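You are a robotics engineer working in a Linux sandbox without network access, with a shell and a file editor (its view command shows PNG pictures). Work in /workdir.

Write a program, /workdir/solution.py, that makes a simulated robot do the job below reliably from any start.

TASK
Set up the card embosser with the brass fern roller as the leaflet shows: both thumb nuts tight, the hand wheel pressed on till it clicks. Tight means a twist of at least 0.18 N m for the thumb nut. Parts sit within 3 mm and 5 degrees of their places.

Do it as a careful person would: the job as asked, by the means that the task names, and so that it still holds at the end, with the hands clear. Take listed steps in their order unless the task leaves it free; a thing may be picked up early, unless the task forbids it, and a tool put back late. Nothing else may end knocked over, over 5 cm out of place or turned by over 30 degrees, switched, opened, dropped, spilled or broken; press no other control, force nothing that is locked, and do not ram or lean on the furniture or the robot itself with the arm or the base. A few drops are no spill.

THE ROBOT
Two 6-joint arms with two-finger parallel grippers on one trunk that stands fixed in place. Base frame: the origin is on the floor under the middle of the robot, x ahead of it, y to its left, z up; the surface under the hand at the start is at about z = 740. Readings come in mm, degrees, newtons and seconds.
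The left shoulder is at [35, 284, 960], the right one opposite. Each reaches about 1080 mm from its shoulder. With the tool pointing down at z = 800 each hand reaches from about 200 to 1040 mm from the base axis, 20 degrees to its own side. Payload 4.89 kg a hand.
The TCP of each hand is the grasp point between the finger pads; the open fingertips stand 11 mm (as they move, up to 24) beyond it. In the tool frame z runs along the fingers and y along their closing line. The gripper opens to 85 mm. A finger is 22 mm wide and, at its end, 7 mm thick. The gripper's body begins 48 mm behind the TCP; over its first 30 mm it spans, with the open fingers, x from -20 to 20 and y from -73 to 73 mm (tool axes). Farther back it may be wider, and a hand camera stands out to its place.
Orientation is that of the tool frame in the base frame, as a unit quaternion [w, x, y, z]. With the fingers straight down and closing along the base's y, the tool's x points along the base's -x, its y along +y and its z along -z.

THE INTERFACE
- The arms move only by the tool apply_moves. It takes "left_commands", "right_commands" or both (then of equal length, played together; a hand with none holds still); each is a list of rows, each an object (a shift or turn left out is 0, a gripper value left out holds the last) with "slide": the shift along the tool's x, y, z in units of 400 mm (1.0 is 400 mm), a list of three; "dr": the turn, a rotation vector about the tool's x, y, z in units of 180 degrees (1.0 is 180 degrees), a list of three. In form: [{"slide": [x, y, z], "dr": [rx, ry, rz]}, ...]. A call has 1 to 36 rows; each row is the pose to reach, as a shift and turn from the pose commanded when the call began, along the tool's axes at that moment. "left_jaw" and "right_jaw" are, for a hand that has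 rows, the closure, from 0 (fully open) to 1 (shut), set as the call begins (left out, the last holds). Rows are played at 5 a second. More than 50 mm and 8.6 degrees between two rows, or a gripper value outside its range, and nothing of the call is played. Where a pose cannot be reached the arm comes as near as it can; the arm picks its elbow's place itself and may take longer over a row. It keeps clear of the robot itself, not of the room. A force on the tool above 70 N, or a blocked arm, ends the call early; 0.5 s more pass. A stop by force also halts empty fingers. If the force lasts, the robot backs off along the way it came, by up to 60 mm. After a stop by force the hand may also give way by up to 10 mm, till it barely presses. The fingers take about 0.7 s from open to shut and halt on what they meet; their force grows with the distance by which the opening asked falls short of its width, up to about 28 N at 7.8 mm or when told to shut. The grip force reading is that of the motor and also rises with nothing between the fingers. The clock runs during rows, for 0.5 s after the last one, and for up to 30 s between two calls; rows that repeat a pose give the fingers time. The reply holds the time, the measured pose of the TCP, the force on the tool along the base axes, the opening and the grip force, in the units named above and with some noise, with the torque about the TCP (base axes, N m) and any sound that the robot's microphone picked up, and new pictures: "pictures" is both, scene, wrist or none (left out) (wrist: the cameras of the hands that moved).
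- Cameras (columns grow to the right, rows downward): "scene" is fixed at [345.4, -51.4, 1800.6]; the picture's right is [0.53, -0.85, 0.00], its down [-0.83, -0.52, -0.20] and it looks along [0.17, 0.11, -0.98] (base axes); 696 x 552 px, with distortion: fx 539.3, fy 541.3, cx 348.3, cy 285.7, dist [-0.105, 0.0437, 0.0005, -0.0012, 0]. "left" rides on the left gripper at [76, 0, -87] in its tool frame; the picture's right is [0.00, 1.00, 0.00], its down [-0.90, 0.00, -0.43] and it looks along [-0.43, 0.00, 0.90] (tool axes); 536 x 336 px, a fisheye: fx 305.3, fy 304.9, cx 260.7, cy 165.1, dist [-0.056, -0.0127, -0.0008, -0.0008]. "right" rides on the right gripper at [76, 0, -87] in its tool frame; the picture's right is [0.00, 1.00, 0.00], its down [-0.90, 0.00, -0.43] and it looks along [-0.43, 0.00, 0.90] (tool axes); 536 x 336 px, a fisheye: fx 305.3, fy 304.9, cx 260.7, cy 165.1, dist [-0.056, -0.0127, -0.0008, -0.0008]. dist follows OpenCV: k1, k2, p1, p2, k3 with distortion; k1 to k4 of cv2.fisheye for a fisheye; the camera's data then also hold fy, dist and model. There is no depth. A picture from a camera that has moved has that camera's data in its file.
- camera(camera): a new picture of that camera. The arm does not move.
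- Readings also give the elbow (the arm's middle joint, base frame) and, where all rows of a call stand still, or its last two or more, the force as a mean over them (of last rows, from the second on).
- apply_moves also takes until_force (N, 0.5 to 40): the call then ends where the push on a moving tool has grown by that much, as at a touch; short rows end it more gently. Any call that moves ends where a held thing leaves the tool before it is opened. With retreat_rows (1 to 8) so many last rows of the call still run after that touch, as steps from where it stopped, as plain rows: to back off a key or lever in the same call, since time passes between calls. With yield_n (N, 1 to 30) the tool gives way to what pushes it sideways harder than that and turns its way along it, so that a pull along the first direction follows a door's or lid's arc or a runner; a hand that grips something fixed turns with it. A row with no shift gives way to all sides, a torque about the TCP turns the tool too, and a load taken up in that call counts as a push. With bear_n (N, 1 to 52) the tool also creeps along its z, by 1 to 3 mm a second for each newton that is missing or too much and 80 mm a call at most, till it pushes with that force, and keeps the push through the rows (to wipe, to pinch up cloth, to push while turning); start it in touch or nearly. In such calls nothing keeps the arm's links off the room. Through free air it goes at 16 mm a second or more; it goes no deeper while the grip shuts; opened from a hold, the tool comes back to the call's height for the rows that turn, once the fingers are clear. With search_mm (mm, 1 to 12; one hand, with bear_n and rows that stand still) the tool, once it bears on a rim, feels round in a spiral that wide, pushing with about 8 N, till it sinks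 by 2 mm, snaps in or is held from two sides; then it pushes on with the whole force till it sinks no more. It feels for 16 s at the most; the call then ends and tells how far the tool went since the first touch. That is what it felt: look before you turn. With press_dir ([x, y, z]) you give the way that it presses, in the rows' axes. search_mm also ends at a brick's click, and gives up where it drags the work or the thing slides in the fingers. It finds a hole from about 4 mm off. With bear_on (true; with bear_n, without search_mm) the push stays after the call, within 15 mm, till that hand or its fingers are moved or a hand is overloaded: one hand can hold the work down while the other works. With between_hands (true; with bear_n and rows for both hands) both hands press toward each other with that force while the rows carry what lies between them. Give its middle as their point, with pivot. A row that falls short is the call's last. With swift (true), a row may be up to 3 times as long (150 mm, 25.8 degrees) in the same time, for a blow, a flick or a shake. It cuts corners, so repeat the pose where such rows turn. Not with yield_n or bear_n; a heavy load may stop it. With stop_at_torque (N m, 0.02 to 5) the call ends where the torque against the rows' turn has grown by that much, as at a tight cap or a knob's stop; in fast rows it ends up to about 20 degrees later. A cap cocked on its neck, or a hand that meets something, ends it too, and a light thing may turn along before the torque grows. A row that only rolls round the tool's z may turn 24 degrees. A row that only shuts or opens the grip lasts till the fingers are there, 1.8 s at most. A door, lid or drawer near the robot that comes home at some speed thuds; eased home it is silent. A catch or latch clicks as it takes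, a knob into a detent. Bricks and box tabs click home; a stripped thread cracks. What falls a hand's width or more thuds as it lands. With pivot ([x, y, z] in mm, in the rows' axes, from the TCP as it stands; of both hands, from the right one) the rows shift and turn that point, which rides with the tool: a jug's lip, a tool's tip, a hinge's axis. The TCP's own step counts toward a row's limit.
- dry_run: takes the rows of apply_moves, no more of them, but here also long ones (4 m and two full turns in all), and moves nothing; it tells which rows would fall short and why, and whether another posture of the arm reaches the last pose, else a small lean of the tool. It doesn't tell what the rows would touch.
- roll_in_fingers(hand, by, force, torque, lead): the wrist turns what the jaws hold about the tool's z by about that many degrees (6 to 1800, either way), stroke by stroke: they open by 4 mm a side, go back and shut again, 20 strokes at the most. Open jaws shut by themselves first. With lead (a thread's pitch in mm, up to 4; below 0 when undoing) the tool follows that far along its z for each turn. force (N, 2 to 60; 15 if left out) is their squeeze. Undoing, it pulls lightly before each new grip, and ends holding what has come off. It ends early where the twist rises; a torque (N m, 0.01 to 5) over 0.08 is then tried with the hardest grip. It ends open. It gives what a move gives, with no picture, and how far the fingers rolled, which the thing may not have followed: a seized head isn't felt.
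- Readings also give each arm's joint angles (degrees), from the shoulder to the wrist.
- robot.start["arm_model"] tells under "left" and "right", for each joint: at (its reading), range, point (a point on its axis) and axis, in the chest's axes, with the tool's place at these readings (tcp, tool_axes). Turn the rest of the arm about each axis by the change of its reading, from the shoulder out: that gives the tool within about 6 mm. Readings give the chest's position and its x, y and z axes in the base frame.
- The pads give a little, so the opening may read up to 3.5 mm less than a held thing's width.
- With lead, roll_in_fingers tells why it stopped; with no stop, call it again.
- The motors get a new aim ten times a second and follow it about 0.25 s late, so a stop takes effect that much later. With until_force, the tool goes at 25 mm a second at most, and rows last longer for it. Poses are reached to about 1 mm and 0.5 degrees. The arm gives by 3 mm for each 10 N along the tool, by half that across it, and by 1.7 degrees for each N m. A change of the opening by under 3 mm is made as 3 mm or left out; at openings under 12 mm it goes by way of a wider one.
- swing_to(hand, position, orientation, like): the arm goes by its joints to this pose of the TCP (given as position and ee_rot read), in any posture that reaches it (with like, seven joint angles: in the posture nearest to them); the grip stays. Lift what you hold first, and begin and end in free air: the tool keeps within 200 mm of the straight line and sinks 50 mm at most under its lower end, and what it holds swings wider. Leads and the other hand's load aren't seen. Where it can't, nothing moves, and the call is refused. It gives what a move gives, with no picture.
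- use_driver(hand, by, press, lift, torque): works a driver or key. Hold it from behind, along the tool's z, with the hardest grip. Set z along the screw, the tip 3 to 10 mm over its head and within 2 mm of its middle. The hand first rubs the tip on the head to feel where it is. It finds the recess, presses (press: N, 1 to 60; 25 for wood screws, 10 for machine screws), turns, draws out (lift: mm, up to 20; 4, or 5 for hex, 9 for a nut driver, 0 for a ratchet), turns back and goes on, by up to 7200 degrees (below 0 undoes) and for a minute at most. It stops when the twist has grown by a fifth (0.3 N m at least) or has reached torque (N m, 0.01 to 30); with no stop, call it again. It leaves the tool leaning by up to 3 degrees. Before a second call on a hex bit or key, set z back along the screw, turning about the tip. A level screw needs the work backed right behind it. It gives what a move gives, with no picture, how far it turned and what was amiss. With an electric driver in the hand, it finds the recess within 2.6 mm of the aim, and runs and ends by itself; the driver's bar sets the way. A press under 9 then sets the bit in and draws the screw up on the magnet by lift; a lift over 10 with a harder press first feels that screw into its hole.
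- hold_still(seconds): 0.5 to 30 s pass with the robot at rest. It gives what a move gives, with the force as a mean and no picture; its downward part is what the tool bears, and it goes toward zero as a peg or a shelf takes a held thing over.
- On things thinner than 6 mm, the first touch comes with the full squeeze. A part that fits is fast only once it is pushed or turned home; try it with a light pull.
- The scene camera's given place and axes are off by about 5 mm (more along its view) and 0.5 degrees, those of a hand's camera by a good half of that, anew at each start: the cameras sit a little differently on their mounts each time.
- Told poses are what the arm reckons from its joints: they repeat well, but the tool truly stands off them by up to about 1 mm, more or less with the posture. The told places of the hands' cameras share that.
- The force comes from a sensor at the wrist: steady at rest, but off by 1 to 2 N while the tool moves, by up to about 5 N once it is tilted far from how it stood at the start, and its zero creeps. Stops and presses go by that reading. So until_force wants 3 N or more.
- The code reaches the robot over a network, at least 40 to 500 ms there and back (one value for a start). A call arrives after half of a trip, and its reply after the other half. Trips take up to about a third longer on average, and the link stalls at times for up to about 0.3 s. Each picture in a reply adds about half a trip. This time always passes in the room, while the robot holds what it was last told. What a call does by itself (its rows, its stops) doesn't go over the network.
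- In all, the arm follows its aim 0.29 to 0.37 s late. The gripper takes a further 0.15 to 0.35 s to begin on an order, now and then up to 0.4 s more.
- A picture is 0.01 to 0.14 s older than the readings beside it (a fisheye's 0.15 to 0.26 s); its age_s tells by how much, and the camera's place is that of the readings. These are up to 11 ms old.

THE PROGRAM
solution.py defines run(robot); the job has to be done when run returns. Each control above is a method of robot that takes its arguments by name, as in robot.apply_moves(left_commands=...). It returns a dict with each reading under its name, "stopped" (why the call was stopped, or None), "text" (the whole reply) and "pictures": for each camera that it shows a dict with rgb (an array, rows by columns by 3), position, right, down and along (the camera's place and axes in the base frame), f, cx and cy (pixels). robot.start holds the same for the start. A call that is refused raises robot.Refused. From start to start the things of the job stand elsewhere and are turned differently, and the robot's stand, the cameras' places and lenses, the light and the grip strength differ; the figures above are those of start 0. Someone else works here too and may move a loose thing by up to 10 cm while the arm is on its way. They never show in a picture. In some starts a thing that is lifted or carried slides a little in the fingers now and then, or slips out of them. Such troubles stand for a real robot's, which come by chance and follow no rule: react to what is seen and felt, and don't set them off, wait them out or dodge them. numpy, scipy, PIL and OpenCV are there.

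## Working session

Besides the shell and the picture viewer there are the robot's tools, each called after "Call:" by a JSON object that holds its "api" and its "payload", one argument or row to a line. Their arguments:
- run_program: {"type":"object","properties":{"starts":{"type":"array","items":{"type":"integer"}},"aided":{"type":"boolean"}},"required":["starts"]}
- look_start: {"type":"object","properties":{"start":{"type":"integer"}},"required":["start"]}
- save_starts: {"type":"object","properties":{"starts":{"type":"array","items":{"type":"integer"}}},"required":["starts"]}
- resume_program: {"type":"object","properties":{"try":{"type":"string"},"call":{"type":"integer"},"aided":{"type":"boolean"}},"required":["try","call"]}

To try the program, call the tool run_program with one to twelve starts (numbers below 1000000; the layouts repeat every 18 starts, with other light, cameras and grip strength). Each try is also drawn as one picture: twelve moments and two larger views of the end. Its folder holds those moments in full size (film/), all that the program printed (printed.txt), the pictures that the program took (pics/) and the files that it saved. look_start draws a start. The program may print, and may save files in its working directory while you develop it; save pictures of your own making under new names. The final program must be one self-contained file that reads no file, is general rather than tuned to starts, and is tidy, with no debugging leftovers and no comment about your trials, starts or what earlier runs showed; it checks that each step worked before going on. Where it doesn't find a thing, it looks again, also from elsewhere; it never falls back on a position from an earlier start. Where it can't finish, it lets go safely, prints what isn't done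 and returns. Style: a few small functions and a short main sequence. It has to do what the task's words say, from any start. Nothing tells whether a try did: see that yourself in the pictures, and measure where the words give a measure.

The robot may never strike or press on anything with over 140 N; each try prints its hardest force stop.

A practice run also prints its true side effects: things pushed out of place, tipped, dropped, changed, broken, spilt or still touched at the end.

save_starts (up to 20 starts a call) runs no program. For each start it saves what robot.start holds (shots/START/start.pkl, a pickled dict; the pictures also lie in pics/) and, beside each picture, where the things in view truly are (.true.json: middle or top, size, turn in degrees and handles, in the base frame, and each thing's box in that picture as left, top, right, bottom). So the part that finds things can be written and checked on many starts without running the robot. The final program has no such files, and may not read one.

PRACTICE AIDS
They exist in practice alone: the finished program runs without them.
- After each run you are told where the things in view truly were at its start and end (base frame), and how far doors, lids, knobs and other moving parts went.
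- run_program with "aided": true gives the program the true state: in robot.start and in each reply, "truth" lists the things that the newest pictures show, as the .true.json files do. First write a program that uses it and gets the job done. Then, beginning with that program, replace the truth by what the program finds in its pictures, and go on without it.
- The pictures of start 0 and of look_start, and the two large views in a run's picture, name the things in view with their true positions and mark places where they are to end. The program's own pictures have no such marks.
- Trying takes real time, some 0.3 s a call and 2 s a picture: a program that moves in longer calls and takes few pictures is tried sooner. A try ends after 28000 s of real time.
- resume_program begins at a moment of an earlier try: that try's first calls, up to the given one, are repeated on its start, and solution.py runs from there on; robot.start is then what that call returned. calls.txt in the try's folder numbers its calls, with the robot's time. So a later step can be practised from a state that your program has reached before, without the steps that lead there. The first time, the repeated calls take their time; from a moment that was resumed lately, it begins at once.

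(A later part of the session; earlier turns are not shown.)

Call:
{"api": "run_program", "payload": {
  "starts": [128,129,131,132,139,140,143,144,149,150,153,156]
}}

```text
start 128: the program ran to its end; ended at 807 s after 320 calls; force stops 0; side effects: none; picture: runs/028_start128/film.png
truly, at the start (base frame, mm): rubber roller middle [687.0, 367.0, 772.0], turned 6.0 degrees; fern roller middle [758.0, 383.0, 772.0], turned 6.0 degrees; pressure block middle [684.0, 10.0, 752.0], turned -73.0 degrees; pressure block middle [697.0, -180.0, 752.0], turned -99.0 degrees; bridge plate middle [746.0, -367.0, 755.0], turned -169.0 degrees; thumb nut middle [835.0, -263.0, 747.0], turned -141.0 degrees; thumb nut middle [816.0, -42.0, 747.0], turned -48.0 degrees; hand wheel middle [964.0, -249.0, 772.0], turned -169.0 degrees; roller cradle middle [758.0, 383.0, 757.0], turned -84.0 degrees; ribbed roller middle [829.0, 391.0, 772.0], turned 6.0 degrees
truly, at the end (base frame, mm): rubber roller middle [785.0, 67.0, 784.0], turned 0.0 degrees; fern roller middle [785.0, 76.0, 820.0], turned 0.0 degrees; pressure block middle [785.0, 20.0, 842.0], turned -90.0 degrees; bridge plate middle [785.0, 75.0, 870.0], turned -90.0 degrees; thumb nut middle [765.0, 20.0, 870.0], turned -153.0 degrees; thumb nut middle [805.0, 130.0, 870.0], turned 161.0 degrees; hand wheel middle [785.0, -2.0, 784.0], turned -180.0 degrees; yellow t-shirt middle [683.0, -646.0, 762.0], its own corners (two of the hem, then the upper outer ends) [[664.0, -698.0, 743.0], [682.0, -639.0, 742.0], [750.0, -667.0, 741.0], [571.0, -596.0, 741.0]], the middle of its top edge [691.0, -589.0, 742.0], 22% lying open; gift tray middle [655.0, 670.0, 760.0], turned -90.0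 degrees
519 Trying again: the thumb nut slipped out of the fingers.
557 Trying again: the thumb nut slipped out of the fingers.
802 The embosser is set up.

start 129: the program ran to its end; ended at 941 s after 342 calls; force stops 0; side effects: none; picture: runs/028_start129/film.png
truly, at the start (base frame, mm): rubber roller middle [690.0, 469.0, 772.0], turned 2.0 degrees; fern roller middle [761.0, 480.0, 772.0], turned 2.0 degrees; pressure block middle [1030.0, -129.0, 752.0], turned 71.0 degrees; pressure block middle [853.0, -165.0, 752.0], turned 0.0 degrees; bridge plate middle [738.0, -35.0, 755.0], turned 27.0 degrees; thumb nut middle [1054.0, -214.0, 747.0], turned -124.0 degrees; thumb nut middle [714.0, 135.0, 747.0], turned -175.0 degrees; hand wheel middle [919.0, -242.0, 772.0], turned -152.0 degrees
truly, at the end (base frame, mm): rubber roller middle [835.0, 117.0, 784.0], turned 0.0 degrees; fern roller middle [835.0, 125.0, 820.0], turned 0.0 degrees; pressure block middle [835.0, 180.0, 842.0], turned -90.0 degrees; bridge plate middle [835.0, 124.0, 870.0], turned -90.0 degrees; thumb nut middle [917.0, -99.0, 752.0], turned -145.0 degrees; thumb nut middle [855.0, 180.0, 870.0], turned -68.0 degrees; hand wheel middle [919.0, -242.0, 772.0], turned -152.0 degrees; yellow t-shirt middle [733.0, -596.0, 762.0], its own corners (two of the hem, then the upper outer ends) [[714.0, -648.0, 743.0], [732.0, -589.0, 742.0], [800.0, -617.0, 741.0], [621.0, -546.0, 741.0]], the middle of its top edge [741.0, -539.0, 742.0], 22% lying open; roller cradle middle [762.0, 480.0, 757.0], turned -88.0 degrees
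618 Trying again: the thumb nut slipped out of the fingers.
658 Trying again: the fingers did not close on the part.
692 Trying again: the fingers did not close on the part.
727 Trying again: the fingers did not close on the part.
762 Trying again: the fingers did not close on the part.
796 Trying again: the fingers did not close on the part.
831 Trying again: the fingers did not close on the part.
865 Trying again: the fingers did not close on the part.
899 Trying again: the fingers did not close on the part.
934 Trying again: the fingers did not close on the part.
934 Stopped: the thumb nut could not be fitted. Not fitted: thumb nut, hand wheel

start 131: the program ran to its end; ended at 1140 s after 233 calls; force stops 0; side effects: none; picture: runs/028_start131/film.png
truly, at the start (base frame, mm): rubber roller middle [735.0, 183.0, 772.0], turned 30.0 degrees; fern roller middle [793.0, 226.0, 772.0], turned 30.0 degrees; pressure block middle [703.0, -423.0, 752.0], turned 111.0 degrees; pressure block middle [784.0, -272.0, 752.0], turned 140.0 degrees; bridge plate middle [875.0, -359.0, 755.0], turned -83.0 degrees; thumb nut middle [900.0, -59.0, 747.0], turned -7.0 degrees; thumb nut middle [700.0, -173.0, 747.0], turned -54.0 degrees; hand wheel middle [1052.0, -341.0, 772.0], turned 176.0 degrees; roller cradle middle [794.0, 227.0, 757.0], turned -60.0 degrees; ribbed roller middle [855.0, 263.0, 772.0], turned 30.0 degrees
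truly, at the end (base frame, mm): rubber roller middle [835.0, -84.0, 784.0], turned 0.0 degrees; fern roller middle [835.0, -75.0, 820.0], turned 0.0 degrees; pressure block middle [835.0, -20.0, 842.0], turned 90.0 degrees; bridge plate middle [835.0, -74.0, 870.0], turned 90.0 degrees; thumb nut middle [898.0, -27.0, 747.0], turned -11.0 degrees; thumb nut middle [700.0, -173.0, 747.0], turned -54.0 degrees; gift tray middle [705.0, 520.0, 760.0], turned -90.0 degrees
135 Trying again: the thumb nut slipped out of the fingers.
149 Trying again: no hand can take the thumb nut where it lies.
186 Trying again: no hand can take the thumb nut where it lies.
224 Trying again: no hand can take the thumb nut where it lies.
306 Trying again: the fingers did not close on the part.
316 Trying again: no hand can take the thumb nut where it lies.
354 Trying again: no hand can take the thumb nut where it lies.
390 Trying again: no hand can take the thumb nut where it lies.
427 Trying again: no hand can take the thumb nut where it lies.
466 Trying again: no hand can take the thumb nut where it lies.
776 Trying again: no hand can take the thumb nut where it lies.
813 Trying again: no hand can take the thumb nut where it lies.
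850 Trying again: no hand can take the thumb nut where it lies.
886 Trying again: no hand can take the thumb nut where it lies.
922 Trying again: no hand can take the thumb nut where it lies.
959 Trying again: no hand can take the thumb nut where it lies.
995 Trying again: no hand can take the thumb nut where it lies.
1032 Trying again: no hand can take the thumb nut where it lies.
1068 Trying again: no hand can take the thumb nut where it lies.
1105 Trying again: no hand can take the thumb nut where it lies.
1105 Stopped: the thumb nut could not be fitted. Not fitted: thumb nut, thumb nut, hand wheel

start 132: the program ran to its end; ended at 777 s after 321 calls; force stops 0; side effects: none; picture: runs/028_start132/film.png
truly, at the start (base frame, mm): rubber roller middle [766.0, 432.0, 772.0], turned 5.0 degrees; fern roller middle [837.0, 447.0, 772.0], turned 5.0 degrees; pressure block middle [799.0, -269.0, 752.0], turned 29.0 degrees; pressure block middle [1052.0, -126.0, 752.0], turned -174.0 degrees; bridge plate middle [734.0, -66.0, 755.0], turned -129.0 degrees; thumb nut middle [775.0, 213.0, 747.0], turned 82.0 degrees; thumb nut middle [866.0, -208.0, 747.0], turned -52.0 degrees; hand wheel middle [900.0, -116.0, 772.0], turned 167.0 degrees
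truly, at the end (base frame, mm): rubber roller middle [835.0, 117.0, 784.0], turned 0.0 degrees; fern roller middle [835.0, 125.0, 820.0], turned 0.0 degrees; pressure block middle [835.0, 70.0, 842.0], turned 90.0 degrees; pressure block middle [835.0, 180.0, 842.0], turned -90.0 degrees; bridge plate middle [835.0, 124.0, 870.0], turned 90.0 degrees; thumb nut middle [855.0, 180.0, 870.0], turned -109.0 degrees; thumb nut middle [815.0, 70.0, 870.0], turned 111.0 degrees; hand wheel middle [835.0, 48.0, 784.0], turned -180.0 degrees; yellow t-shirt middle [733.0, -596.0, 762.0], its own corners (two of the hem, then the upper outer ends) [[714.0, -648.0, 743.0], [732.0, -589.0, 742.0], [800.0, -617.0, 741.0], [621.0, -546.0, 741.0]], the middle of its top edge [741.0, -539.0, 742.0], 22% lying open
771 The embosser is set up.

start 139: the program ran to its end; ended at 767 s after 325 calls; force stops 0; side effects: none; picture: runs/028_start139/film.png
truly, at the start (base frame, mm): rubber roller middle [625.0, 225.0, 772.0], turned 27.0 degrees; fern roller middle [685.0, 266.0, 772.0], turned 27.0 degrees; pressure block middle [828.0, -195.0, 752.0], turned -158.0 degrees; pressure block middle [731.0, -312.0, 752.0], turned 11.0 degrees; bridge plate middle [680.0, -206.0, 755.0], turned -107.0 degrees; thumb nut middle [978.0, -260.0, 747.0], turned -16.0 degrees; thumb nut middle [640.0, -58.0, 747.0], turned -131.0 degrees; hand wheel middle [906.0, -215.0, 772.0], turned 152.0 degrees; roller cradle middle [686.0, 266.0, 757.0], turned -63.0 degrees; ribbed roller middle [749.0, 299.0, 772.0], turned 27.0 degrees; embosser leaflet middle [922.0, 60.0, 873.0], turned -90.0 degrees
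truly, at the end (base frame, mm): rubber roller middle [735.0, 17.0, 784.0], turned 0.0 degrees; fern roller middle [735.0, 25.0, 820.0], turned 0.0 degrees; pressure block middle [735.0, -30.0, 842.0], turned 90.0 degrees; bridge plate middle [735.0, 25.0, 870.0], turned -90.0 degrees; thumb nut middle [715.0, -30.0, 870.0], turned 63.0 degrees; thumb nut middle [755.0, 80.0, 870.0], turned -27.0 degrees; hand wheel middle [735.0, -52.0, 784.0], turned 0.0 degrees; gift tray middle [605.0, 620.0, 760.0], turned -90.0 degrees; yellow t-shirt middle [633.0, -696.0, 762.0], its own corners (two of the hem, then the upper outer ends) [[614.0, -748.0, 743.0], [632.0, -689.0, 742.0], [700.0, -717.0, 741.0], [521.0, -646.0, 741.0]], the middle of its top edge [641.0, -639.0, 742.0], 22% lying open; roller cradle middle [686.0, 266.0, 757.0], turned -63.0 degrees
761 The embosser is set up.

start 140: the program ran to its end; ended at 863 s after 341 calls; force stops 0; side effects: none; picture: runs/028_start140/film.png
truly, at the start (base frame, mm): rubber roller middle [682.0, 323.0, 772.0], turned 2.0 degrees; fern roller middle [754.0, 335.0, 772.0], turned 2.0 degrees; pressure block middle [889.0, -417.0, 752.0], turned -40.0 degrees; pressure block middle [641.0, 86.0, 752.0], turned 53.0 degrees; bridge plate middle [710.0, -368.0, 755.0], turned -11.0 degrees; thumb nut middle [750.0, -157.0, 747.0], turned 27.0 degrees; thumb nut middle [612.0, -5.0, 747.0], turned 157.0 degrees; hand wheel middle [871.0, -303.0, 772.0], turned 176.0 degrees; embosser leaflet middle [907.0, -49.0, 873.0], turned -93.0 degrees; roller cradle middle [755.0, 335.0, 757.0], turned -88.0 degrees; ribbed roller middle [826.0, 337.0, 772.0], turned 2.0 degrees
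truly, at the end (base frame, mm): rubber roller middle [735.0, -33.0, 784.0], turned 0.0 degrees; fern roller middle [735.0, -24.0, 820.0], turned 0.0 degrees; pressure block middle [735.0, -80.0, 842.0], turned -90.0 degrees; bridge plate middle [735.0, -25.0, 870.0], turned 90.0 degrees; thumb nut middle [715.0, -80.0, 870.0], turned 22.0 degrees; thumb nut middle [755.0, 30.0, 870.0], turned -64.0 degrees; hand wheel middle [735.0, -102.0, 784.0], turned 0.0 degrees; gift tray middle [605.0, 570.0, 760.0], turned -90.0 degrees; yellow t-shirt middle [633.0, -746.0, 762.0], its own corners (two of the hem, then the upper outer ends) [[614.0, -798.0, 743.0], [632.0, -739.0, 742.0], [700.0, -767.0, 741.0], [521.0, -696.0, 741.0]], the middle of its top edge [641.0, -689.0, 742.0], 22% lying open
223 Trying again: the fingers did not close on the part.
346 Trying again: the bridge plate slipped out of the fingers.
369 Trying again: the bridge plate slipped out of the fingers.
856 The embosser is set up.

start 143: the program ran to its end; ended at 736 s after 289 calls; force stops 0; side effects: none; picture: runs/028_start143/film.png
truly, at the start (base frame, mm): rubber roller middle [694.0, 435.0, 772.0], turned -1.0 degrees; fern roller middle [766.0, 443.0, 772.0], turned -1.0 degrees; pressure block middle [530.0, 89.0, 752.0], turned -39.0 degrees; pressure block middle [659.0, 193.0, 752.0], turned -148.0 degrees; bridge plate middle [593.0, -179.0, 755.0], turned 75.0 degrees; thumb nut middle [714.0, -279.0, 747.0], turned -111.0 degrees; thumb nut middle [776.0, -264.0, 747.0], turned 80.0 degrees; hand wheel middle [771.0, -209.0, 772.0], turned -180.0 degrees; chock block middle [769.0, -209.0, 746.0], turned -90.0 degrees; embosser leaflet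 middle [856.0, 54.0, 873.0], turned -87.0 degrees; roller cradle middle [767.0, 443.0, 757.0], turned -91.0 degrees; ribbed roller middle [838.0, 442.0, 772.0], turned -1.0 degrees
truly, at the end (base frame, mm): rubber roller middle [685.0, 67.0, 784.0], turned 0.0 degrees; fern roller middle [685.0, 75.0, 820.0], turned 0.0 degrees; pressure block middle [685.0, 20.0, 842.0], turned -90.0 degrees; bridge plate middle [684.0, 74.0, 870.0], turned 90.0 degrees; thumb nut middle [665.0, 20.0, 870.0], turned 35.0 degrees; thumb nut middle [705.0, 130.0, 870.0], turned 169.0 degrees; hand wheel middle [685.0, -2.0, 784.0], turned 180.0 degrees; yellow t-shirt middle [583.0, -646.0, 762.0], its own corners (two of the hem, then the upper outer ends) [[564.0, -698.0, 743.0], [582.0, -639.0, 742.0], [650.0, -667.0, 741.0], [471.0, -596.0, 741.0]], the middle of its top edge [591.0, -589.0, 742.0], 22% lying open; gift tray middle [555.0, 670.0, 760.0], turned -90.0 degrees
730 The embosser is set up.

start 144: the program ran to its end; ended at 717 s after 293 calls; force stops 0; side effects: none; picture: runs/028_start144/film.png
truly, at the start (base frame, mm): rubber roller middle [578.0, 313.0, 772.0], turned 31.0 degrees; fern roller middle [635.0, 357.0, 772.0], turned 31.0 degrees; pressure block middle [580.0, -271.0, 752.0], turned -101.0 degrees; pressure block middle [823.0, -256.0, 752.0], turned 67.0 degrees; bridge plate middle [568.0, 70.0, 755.0], turned 99.0 degrees; thumb nut middle [667.0, -181.0, 747.0], turned 134.0 degrees; thumb nut middle [562.0, -161.0, 747.0], turned 81.0 degrees; hand wheel middle [833.0, -182.0, 772.0], turned -142.0 degrees; ribbed roller middle [697.0, 394.0, 772.0], turned 31.0 degrees; roller cradle middle [636.0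, 357.0, 757.0], turned -59.0 degrees; embosser leaflet middle [873.0, 87.0, 873.0], turned -90.0 degrees
truly, at the end (base frame, mm): rubber roller middle [685.0, 67.0, 784.0], turned 0.0 degrees; fern roller middle [685.0, 75.0, 820.0], turned 0.0 degrees; pressure block middle [685.0, 20.0, 842.0], turned -90.0 degrees; bridge plate middle [685.0, 75.0, 870.0], turned 90.0 degrees; thumb nut middle [705.0, 130.0, 870.0], turned -49.0 degrees; thumb nut middle [665.0, 20.0, 870.0], turned -141.0 degrees; hand wheel middle [685.0, -2.0, 784.0], turned -180.0 degrees; yellow t-shirt middle [583.0, -646.0, 762.0], its own corners (two of the hem, then the upper outer ends) [[564.0, -698.0, 743.0], [582.0, -639.0, 742.0], [650.0, -667.0, 741.0], [471.0, -596.0, 741.0]], the middle of its top edge [591.0, -589.0, 742.0], 22% lying open; roller cradle middle [635.0, 357.0, 757.0], turned -59.0 degrees; gift tray middle [555.0, 670.0, 760.0], turned -90.0 degrees; ribbed roller middle [697.0, 394.0, 772.0], turned 31.0 degrees
711 The embosser is set up.

start 149: the program ran to its end; ended at 1128 s after 221 calls; force stops 1, the hardest at 70 N; side effects: none; picture: runs/028_start149/film.png
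truly, at the start (base frame, mm): rubber roller middle [735.0, 183.0, 772.0], turned 30.0 degrees; fern roller middle [793.0, 226.0, 772.0], turned 30.0 degrees; pressure block middle [703.0, -423.0, 752.0], turned 111.0 degrees; pressure block middle [784.0, -272.0, 752.0], turned 140.0 degrees; bridge plate middle [875.0, -359.0, 755.0], turned -83.0 degrees; thumb nut middle [900.0, -59.0, 747.0], turned -7.0 degrees; thumb nut middle [700.0, -173.0, 747.0], turned -54.0 degrees; hand wheel middle [1052.0, -341.0, 772.0], turned 176.0 degrees
truly, at the end (base frame, mm): rubber roller middle [835.0, -83.0, 784.0], turned 0.0 degrees; fern roller middle [835.0, -75.0, 820.0], turned 0.0 degrees; pressure block middle [835.0, -130.0, 842.0], turned 90.0 degrees; bridge plate middle [835.0, -75.0, 870.0], turned 90.0 degrees; thumb nut middle [700.0, -173.0, 747.0], turned -54.0 degrees; hand wheel middle [1052.0, -341.0, 772.0], turned 176.0 degrees; gift tray middle [705.0, 520.0, 760.0], turned -90.0 degrees
128 Trying again: the fingers did not close on the part.
139 Trying again: no hand can take the thumb nut where it lies.
176 Trying again: no hand can take the thumb nut where it lies.
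214 Trying again: no hand can take the thumb nut where it lies.
252 Trying again: no hand can take the thumb nut where it lies.
290 Trying again: no hand can take the thumb nut where it lies.
327 Trying again: no hand can take the thumb nut where it lies.
365 Trying again: no hand can take the thumb nut where it lies.
403 Trying again: no hand can take the thumb nut where it lies.
479 Trying again: the left hand was stopped on its way.
734 Trying again: no hand can take the thumb nut where it lies.
774 Trying again: no hand can take the thumb nut where it lies.
814 Trying again: no hand can take the thumb nut where it lies.
854 Trying again: no hand can take the thumb nut where it lies.
893 Trying again: no hand can take the thumb nut where it lies.
933 Trying again: no hand can take the thumb nut where it lies.
973 Trying again: no hand can take the thumb nut where it lies.
1013 Trying again: no hand can take the thumb nut where it lies.
1053 Trying again: no hand can take the thumb nut where it lies.
1092 Trying again: no hand can take the thumb nut where it lies.
1092 Stopped: the thumb nut could not be fitted. Not fitted: thumb nut, thumb nut, hand wheel

start 150: the program ran to its end; ended at 864 s after 349 calls; force stops 0; side effects: none; picture: runs/028_start150/film.png
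truly, at the start (base frame, mm): rubber roller middle [766.0, 432.0, 772.0], turned 5.0 degrees; fern roller middle [837.0, 447.0, 772.0], turned 5.0 degrees; pressure block middle [799.0, -269.0, 752.0], turned 29.0 degrees; pressure block middle [1052.0, -126.0, 752.0], turned -174.0 degrees; bridge plate middle [734.0, -66.0, 755.0], turned -129.0 degrees; thumb nut middle [775.0, 213.0, 747.0], turned 82.0 degrees; thumb nut middle [866.0, -208.0, 747.0], turned -52.0 degrees; hand wheel middle [900.0, -116.0, 772.0], turned 167.0 degrees
truly, at the end (base frame, mm): rubber roller middle [835.0, 117.0, 784.0], turned 0.0 degrees; fern roller middle [835.0, 125.0, 820.0], turned 0.0 degrees; pressure block middle [835.0, 70.0, 842.0], turned 90.0 degrees; pressure block middle [835.0, 180.0, 842.0], turned -90.0 degrees; bridge plate middle [835.0, 125.0, 870.0], turned 90.0 degrees; thumb nut middle [855.0, 180.0, 870.0], turned -67.0 degrees; thumb nut middle [815.0, 70.0, 870.0], turned 112.0 degrees; hand wheel middle [835.0, 48.0, 784.0], turned -180.0 degrees; yellow t-shirt middle [733.0, -596.0, 762.0], its own corners (two of the hem, then the upper outer ends) [[714.0, -648.0, 743.0], [732.0, -589.0, 742.0], [800.0, -617.0, 741.0], [621.0, -546.0, 741.0]], the middle of its top edge [741.0, -539.0, 742.0], 22% lying open
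858 The embosser is set up.

start 153: the program ran to its end; ended at 1356 s after 565 calls; force stops 0; side effects: none; picture: runs/028_start153/film.png
truly, at the start (base frame, mm): rubber roller middle [546.0, 207.0, 772.0], turned -14.0 degrees; fern roller middle [618.0, 198.0, 772.0], turned -14.0 degrees; pressure block middle [642.0, -442.0, 752.0], turned -116.0 degrees; pressure block middle [581.0, -18.0, 752.0], turned 178.0 degrees; bridge plate middle [665.0, -346.0, 755.0], turned -153.0 degrees; thumb nut middle [836.0, -331.0, 747.0], turned -29.0 degrees; thumb nut middle [557.0, -91.0, 747.0], turned 104.0 degrees; hand wheel middle [913.0, -370.0, 772.0], turned -156.0 degrees; ribbed roller middle [687.0, 180.0, 772.0], turned -14.0 degrees; roller cradle middle [618.0, 197.0, 757.0], turned -104.0 degrees; embosser leaflet middle [852.0, 9.0, 873.0], turned -92.0 degrees
truly, at the end (base frame, mm): rubber roller middle [685.0, -83.0, 784.0], turned 0.0 degrees; fern roller middle [685.0, -75.0, 820.0], turned 0.0 degrees; pressure block middle [642.0, -442.0, 752.0], turned -116.0 degrees; pressure block middle [191.0, -75.0, 58.0], turned 56.0 degrees; bridge plate middle [665.0, -346.0, 755.0], turned -153.0 degrees; thumb nut middle [836.0, -331.0, 747.0], turned -29.0 degrees; thumb nut middle [557.0, -91.0, 747.0], turned 104.0 degrees; hand wheel middle [913.0, -370.0, 772.0], turned -156.0 degrees; gift tray middle [555.0, 520.0, 760.0], turned -90.0 degrees; orange sock middle [544.0, 729.0, 746.0], its own corners (two of the hem, then the upper outer ends) [[442.0, 833.0, 747.0], [504.0, 676.0, 747.0], [678.0, 656.0, 748.0], [681.0, 713.0, 749.0]], the middle of its top edge [522.0, 747.0, 743.0], 100% lying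 open
210 Trying again: the pressure block slipped out of the fingers.
345 Trying again: the pressure block is not to be seen.
466 Trying again: the pressure block is not to be seen.
605 Trying again: the pressure block is not to be seen.
727 Trying again: the pressure block is not to be seen.
847 Trying again: the pressure block is not to be seen.
969 Trying again: the pressure block is not to be seen.
1104 Trying again: the pressure block is not to be seen.
1225 Trying again: the pressure block is not to be seen.
1351 Trying again: the pressure block is not to be seen.
1351 Stopped: the pressure block could not be fitted. Not fitted: pressure block, pressure block, bridge plate, thumb nut, thumb nut, hand wheel

start 156: the program ran to its end; ended at 768 s after 303 calls; force stops 0; side effects: none; picture: runs/028_start156/film.png
truly, at the start (base frame, mm): rubber roller middle [701.0, 349.0, 772.0], turned 8.0 degrees; fern roller middle [771.0, 367.0, 772.0], turned 8.0 degrees; pressure block middle [578.0, -48.0, 752.0], turned 129.0 degrees; pressure block middle [728.0, -197.0, 752.0], turned -151.0 degrees; bridge plate middle [690.0, -338.0, 755.0], turned 93.0 degrees; thumb nut middle [558.0, 60.0, 747.0], turned 134.0 degrees; thumb nut middle [653.0, -211.0, 747.0], turned 137.0 degrees; hand wheel middle [860.0, -238.0, 772.0], turned 170.0 degrees; chock block middle [858.0, -238.0, 746.0], turned -100.0 degrees
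truly, at the end (base frame, mm): rubber roller middle [685.0, 17.0, 784.0], turned 0.0 degrees; fern roller middle [685.0, 25.0, 820.0], turned 0.0 degrees; pressure block middle [685.0, -30.0, 842.0], turned -90.0 degrees; bridge plate middle [685.0, 25.0, 870.0], turned -90.0 degrees; thumb nut middle [705.0, 80.0, 870.0], turned -117.0 degrees; thumb nut middle [665.0, -30.0, 870.0], turned -113.0 degrees; hand wheel middle [685.0, -52.0, 784.0], turned 0.0 degrees; gift tray middle [555.0, 620.0, 760.0], turned -90.0 degrees; yellow t-shirt middle [583.0, -696.0, 762.0], its own corners (two of the hem, then the upper outer ends) [[564.0, -748.0, 743.0], [582.0, -689.0, 742.0], [650.0, -717.0, 741.0], [471.0, -646.0, 741.0]], the middle of its top edge [591.0, -639.0, 742.0], 22% lying open
761 The embosser is set up.
```

```bash
cd /workdir; echo == 129; grep -B8 -A16 "slipped" runs/028_start129/log.txt | cut -c1-220; echo == 153;  grep -B6 -A5 "slipped" runs/028_start153/log.txt | cut -c1-220
```

```text
== 129
  578     twist 0.35 -129.04 24.00
  591 recognise thumb nut <855.4 179.9 866.9 | -1.3 -0.6 -2.5> ((0.97, <855.9 180.3 862.2 | -0.3 -1.0 -1.3>))
   [k039_inspect]   591 in seat? 0.68 1.05 <0.6 0.1 -0.3 | -0.3 -1.0 -1.4>
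  604 recognise thumb nut <1054.4 -212.2 740.5 | 0.0 0.0 -4.0> ((0.96, <1054.1 -213.7 740.5 | 0.0 0.0 -16.2>))
   [k040_inspect]   604 in seat? 390.39 0.00 <236.6 -285.6 -122.0 | 0.0 0.0 -16.6>
   [k041_take]   609 take right thumb nut 0.92 <-1.2 -0.7 -0.0 | 0.0 0.0 0.1> tool <1047.6 -218.0 767.8 | -37.5 145.9 10.0> 30.00
  614   gripped <-0.5 0.1 -0.0 | -0.1 -0.1 0.2> 24.00 35.70 [1.30 -0.60 -1.40]
  618    stopped: stopped in row 8 (right hand): the held thing left the tool; the commanded pose is now the measured  
  618 !! Trying again: the thumb nut slipped out of the fingers.
  630 recognise thumb nut <837.1 -70.1 742.6 | -0.4 -0.0 29.9> ((0.55, <921.5 -104.6 752.9 | 34.9 -106.4 -106.4>))
   [k042_inspect]   640 recognise thumb nut <921.5 -104.6 752.9 | 34.9 -106.4 -106.4> ((0.64, <921.2 -104.6 752.9 | 34.6 -106.7 -106.7>))
   [k043_inspect]   640 in seat? 231.81 90.00 <104.5 -175.5 -109.6 | 34.3 -106.9 -106.9>
   [k044_take]   652 take left thumb nut 0.59 <-0.0 0.7 0.2 | 0.1 0.0 0.0> tool <909.4 -87.3 771.3 | 69.0 135.7 -18.5> 30.00
  658 !! Trying again: the fingers did not close on the part.
  674 recognise thumb nut <921.2 -104.6 752.9 | 34.6 -106.7 -106.7> ((0.60, <921.3 -104.4 752.9 | 35.1 -106.3 -106.3>))
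   [k045_inspect]   674 in seat? 231.72 90.00 <104.6 -175.3 -109.6 | 34.7 -106.6 -106.6>
   [k046_take]   687 take left thumb nut 0.60 <-0.0 0.4 0.3 | -0.0 -0.0 -0.0> tool <909.1 -87.3 771.3 | 68.6 135.9 -18.4> 30.00
  692 !! Trying again: the fingers did not close on the part.
  709 recognise thumb nut <921.3 -104.4 752.9 | 35.1 -106.3 -106.3> ((0.63, <921.3 -104.6 752.9 | 34.8 -106.6 -106.6>))
   [k047_inspect]   709 in seat? 231.94 90.00 <104.6 -175.6 -109.6 | 34.4 -106.8 -106.8>
   [k048_take]   722 take left thumb nut 0.67 <-0.0 0.4 0.3 | 0.0 0.0 0.0> tool <909.3 -87.5 771.3 | 68.9 135.7 -18.5> 30.00
  727 !! Trying again: the fingers did not close on the part.
  744 recognise thumb nut <921.3 -104.6 752.9 | 34.8 -106.6 -106.6> ((0.61, <921.4 -104.4 752.9 | 34.9 -106.5 -106.5>))
   [k049_inspect]   744 in seat? 231.82 90.00 <104.7 -175.4 -109.6 | 34.6 -106.7 -106.7>
   [k050_take]   756 take left thumb nut 0.55 <-0.0 0.4 0.3 | 0.0 0.0 0.0> tool <909.3 -87.3 771.3 | 68.7 135.8 -18.4> 30.00
== 153
   [k012_inspect]   182 in seat? 0.90 0.39 <0.8 0.0 -0.4 | 0.2 5.3 -0.4>
  194 recognise pressure block <581.1 -19.4 739.8 | 0.0 0.0 -90.6> ((0.91, <581.9 -17.4 739.8 | 0.0 0.0 87.1>))
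   [k013_inspect]   194 in seat? 137.43 0.00 <-103.7 2.0 -90.2 | 0.0 0.0 87.2>
   [k014_take]   201 take right pressure block 0.90 <-0.5 0.2 0.0 | 0.0 0.0 0.4> tool <581.7 -17.9 775.3 | 124.4 -130.1 0.0> 0.00
  205   gripped <-0.4 -0.3 -0.2 | 0.2 0.1 -0.1> 21.10 32.70 [-0.70 0.20 0.60]
  210    stopped: stopped in row 14 (right hand): the held thing left the tool; the commanded pose is now the measured thud, thud
  210 !! Trying again: the pressure block slipped out of the fingers.
  222 recognise pressure block <663.8 -20.3 850.9 | -0.0 0.3 -0.2> ()
   [k015_inspect]   235 recognise pressure block <879.8 -367.9 801.4 | 0.0 0.0 0.0> ()
   [k016_inspect]   247 recognise pressure block <632.4 -436.1 776.4 | 0.0 0.0 0.0> ()
   [k017_inspect]   269 recognise pressure block <802.9 -50.2 867.6 | 0.0 0.0 0.0> ()
   [k018_inspect]   280 recognise pressure block <629.2 -419.6 776.4 | 0.0 0.0 0.0> ()
```

```bash
cd /workdir && echo == 131; grep -v -E "survey|part " runs/028_start131/log.txt | head -30 | cut -c1-220; echo == 149; grep -v -E "survey|part " runs/028_start149/log.txt | head -44 | cut -c1-220
```

```text
== 131
    7 frame 0.62 <829.7 -75.3 740.0 | 0.0 0.0 -0.2>
   18 leaflet 0.66 <924.7 -59.9 740.0 | 0.0 0.0 -0.6> (0.63, 0.63, 0.64, 0.66)
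   [k001_calibrate]    34 calibrated left 4 0.69 <834.4 -75.1 740.0 | 0.0 0.0 -0.4> <-0.8 -29.5 -109.4 | -0.1 0.1 -0.2>
   [k002_calibrate]    60 calibrated right 5 0.61 <834.8 -74.1 740.0 | 0.0 0.0 0.1> <0.4 -30.3 -111.6 | -0.4 0.1 0.1>
   60 leaflet 0.64 <930.7 -60.1 740.0 | 0.0 0.0 0.1> (0.62, 0.62, 0.63, 0.64)
   95 recognise thumb nut <898.6 -58.5 740.5 | 0.0 0.0 -3.9> ((0.92, <899.5 -58.8 740.5 | 0.0 0.0 9.4>))
   [k003_inspect]    [k004_take]   129 take right thumb nut 0.83 <0.1 0.3 -0.0 | 0.0 0.0 -0.0> tool <899.6 -58.5 768.8 | 2.2 -180.0 0.0> 0.00
  134   gripped <-0.3 -0.1 0.8 | 0.1 0.0 0.2> 25.50 28.10 [-0.30 -0.50 0.20]
  135    stopped: stopped in row 4 (right hand): the held thing left the tool; the commanded pose is now the measured  
  135 !! Trying again: the thumb nut slipped out of the fingers.
  149 recognise thumb nut <899.5 -58.6 742.6 | -0.1 0.0 9.3> ((0.89, <899.5 -55.9 740.5 | 0.0 0.0 -17.8>))
   [k005_inspect]   149 !! Trying again: no hand can take the thumb nut where it lies.
  186 recognise thumb nut <899.5 -55.9 740.5 | 0.0 0.0 -17.8> ((0.93, <899.8 -55.9 740.5 | 0.0 0.0 -10.3>))
   [k006_inspect]   186 !! Trying again: no hand can take the thumb nut where it lies.
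  224 recognise thumb nut <899.8 -55.9 740.5 | 0.0 0.0 -10.3> ((0.92, <899.9 -55.6 740.5 | 0.0 0.0 2.8>))
   [k007_inspect]   224 !! Trying again: no hand can take the thumb nut where it lies.
  262 recognise thumb nut <899.9 -55.6 740.5 | 0.0 0.0 2.8> ((0.93, <899.7 -55.6 740.5 | 0.0 0.0 8.3>))
   [k008_inspect]    [k009_take]   297 take right thumb nut 0.89 <0.1 -0.3 -0.0 | 0.0 0.0 -0.0> tool <898.2 -59.7 774.3 | 14.4 -175.1 -18.7> 12.61
  303   gripped <-0.5 -0.5 -0.1 | -0.3 0.0 -0.1> 0.00 22.20 [0.20 -0.10 -0.10]
  306 !! Trying again: the fingers did not close on the part.
  316 recognise thumb nut <899.7 -55.6 740.5 | 0.0 0.0 8.3> ((0.79, <897.5 -25.8 740.5 | 0.0 0.0 -15.1>))
   [k010_inspect]   316 !! Trying again: no hand can take the thumb nut where it lies.
  354 recognise thumb nut <897.5 -25.8 740.5 | 0.0 0.0 -15.1> ((0.90, <897.4 -25.8 740.5 | 0.0 0.0 7.4>))
   [k011_inspect]   354 !! Trying again: no hand can take the thumb nut where it lies.
  390 recognise thumb nut <897.4 -25.8 740.5 | 0.0 0.0 7.4> ((0.97, <897.3 -25.7 740.5 | 0.0 0.0 8.7>))
   [k012_inspect]   390 !! Trying again: no hand can take the thumb nut where it lies.
  427 recognise thumb nut <897.3 -25.7 740.5 | 0.0 0.0 8.7> ((0.95, <897.5 -25.9 740.5 | 0.0 0.0 6.9>))
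   [k013_inspect]   427 !! Trying again: no hand can take the thumb nut where it lies.
  466 recognise thumb nut <897.5 -25.9 740.5 | 0.0 0.0 6.9> ((0.84, <897.7 -25.9 740.5 | 0.0 0.0 7.5>))
   [k014_inspect]   466 !! Trying again: no hand can take the thumb nut where it lies.
== 149
    7 frame 0.58 <834.7 -72.0 740.0 | 0.0 0.0 -0.2>
   18 leaflet 0.61 <929.4 -60.9 740.0 | 0.0 0.0 0.4> (0.52, 0.53, 0.56, 0.61)
   [k001_calibrate]    32 calibrated left 4 0.71 <834.4 -75.8 740.0 | 0.0 0.0 -0.2> <-1.0 -33.1 -116.0 | -0.3 -0.0 -0.1>
   [k002_calibrate]    56 calibrated right 5 0.66 <835.1 -75.2 740.0 | 0.0 0.0 0.2> <-0.3 -30.8 -113.3 | 0.1 -0.2 -0.0>
   56 leaflet 0.62 <930.9 -60.8 740.0 | 0.0 0.0 0.1> (0.58, 0.60, 0.61, 0.62)
   73 recognise thumb nut <896.7 -71.3 752.9 | 49.6 -93.6 -93.6> ((0.96, <899.7 -60.1 740.5 | 0.0 0.0 7.8>))
   [k003_inspect]    86 recognise thumb nut <899.7 -60.1 740.5 | 0.0 0.0 7.8> ((0.89, <899.6 -59.9 740.5 | 0.0 0.0 -18.7>))
   [k004_inspect]    [k005_take]   120 take right thumb nut 0.92 <-0.1 -0.6 -0.0 | 0.0 0.0 -0.0> tool <898.2 -64.4 774.3 | 18.8 -174.4 -18.6> 12.61
  125   gripped <-0.7 -0.4 -2.9 | -0.1 0.0 0.4> 0.00 18.50 [-0.20 -1.30 3.30]
  128 !! Trying again: the fingers did not close on the part.
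  139 recognise thumb nut <899.6 -59.9 740.5 | 0.0 0.0 -18.7> ((0.94, <897.7 -45.8 740.5 | 0.0 0.0 -14.6>))
   [k006_inspect]   139 !! Trying again: no hand can take the thumb nut where it lies.
  176 recognise thumb nut <897.7 -45.8 740.5 | 0.0 0.0 -14.6> ((0.91, <897.7 -46.9 740.5 | 0.0 0.0 5.6>))
   [k007_inspect]   176 !! Trying again: no hand can take the thumb nut where it lies.
  214 recognise thumb nut <897.7 -46.9 740.5 | 0.0 0.0 5.6> ((0.92, <897.8 -45.9 740.5 | 0.0 0.0 -39.1>))
   [k008_inspect]   214 !! Trying again: no hand can take the thumb nut where it lies.
  252 recognise thumb nut <897.8 -45.9 740.5 | 0.0 0.0 -39.1> ((0.95, <898.0 -45.7 740.5 | 0.0 0.0 -0.1>))
   [k009_inspect]   252 !! Trying again: no hand can take the thumb nut where it lies.
  290 recognise thumb nut <898.0 -45.7 740.5 | 0.0 0.0 -0.1> ((0.92, <897.7 -46.9 740.5 | 0.0 0.0 10.0>))
   [k010_inspect]   290 !! Trying again: no hand can take the thumb nut where it lies.
  327 recognise thumb nut <897.7 -46.9 740.5 | 0.0 0.0 10.0> ((0.87, <897.9 -46.9 740.5 | 0.0 0.0 6.5>))
   [k011_inspect]   327 !! Trying again: no hand can take the thumb nut where it lies.
  365 recognise thumb nut <897.9 -46.9 740.5 | 0.0 0.0 6.5> ((0.93, <897.9 -45.8 740.5 | 0.0 0.0 -13.2>))
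   [k012_inspect]   365 !! Trying again: no hand can take the thumb nut where it lies.
  403 recognise thumb nut <897.9 -45.8 740.5 | 0.0 0.0 -13.2> ((0.90, <897.8 -46.8 740.5 | 0.0 0.0 6.0>))
   [k013_inspect]   403 !! Trying again: no hand can take the thumb nut where it lies.
  440 recognise thumb nut <897.8 -46.8 740.5 | 0.0 0.0 6.0> ((0.94, <897.9 -46.9 740.5 | 0.0 0.0 2.9>))
   [k014_inspect]   479    stopped: stopped in row 19 (left hand): the force on the tool passed its limit at 70 N (the readings are from 
  479 !! Trying again: the left hand was stopped on its way.
  490 recognise rubber roller <729.6 189.4 772.0 | 0.0 0.0 30.3> ((0.79, <730.1 189.5 772.0 | 0.0 0.0 30.0>))
   [k015_inspect]   490 in seat? 285.27 30.26 <-105.4 264.8 -12.0 | 0.0 0.0 30.3>
   [k016_take]   494 take left rubber roller 0.81 <0.5 -0.5 0.0 | 0.0 0.0 -0.0> tool <730.8 189.3 786.3 | 90.0 155.9 0.0> 0.00
  499   gripped <0.6 0.4 0.1 | -0.1 -0.1 0.1> 35.50 27.50 [-0.60 0.30 -0.10]
   [k017_hold]   505   hold 0.64 <0.1 0.0 -0.6 | 0.0 0.0 0.0> 0.65 <0.3 -0.0 -0.9 | 0.0 0.4 0.0>
   [k018_line_up]   505   frame here 0.71 <0.1 0.4 0.0 | 0.0 0.0 0.0>
  506   lined up <28.7 0.1 79.1 | 0.1 -0.1 0.0> [-0.90 -0.30 -3.10]
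  512   in <-0.4 -0.1 0.7 | -0.0 -0.2 0.1> [-0.30 -1.10 1.10]
  530 recognise rubber roller <833.9 -75.5 784.6 | -0.1 -20.2 -0.1> ((0.66, <834.5 -75.1 783.9 | -0.3 -0.4 0.3>))
   [k019_inspect]   530 in seat? 0.62 0.29 <-0.6 0.1 -0.1 | -0.3 -0.4 0.1>
  544 recognise fern roller <791.6 225.3 772.0 | 0.0 0.0 29.4> ((0.55, <792.8 225.6 772.0 | 0.0 0.0 30.0>))
   [k020_inspect]   544 in seat? 308.03 30.22 <-42.8 301.2 -48.0 | 0.0 0.0 30.2>
   [k021_take]   548 take left fern roller 0.43 <0.3 0.2 0.0 | 0.0 0.0 -0.1> tool <793.0 225.9 786.3 | 90.1 155.8 0.0> 0.00
  553   gripped <-0.0 -0.2 -0.4 | 0.3 0.2 -0.1> 35.50 27.70 [-0.40 0.00 0.30]
   [k022_hold]   559   hold 0.40 <-0.2 0.0 -1.0 | 0.0 0.0 0.0> 0.40 <0.1 0.0 -1.5 | -0.0 0.7 -0.0>
```

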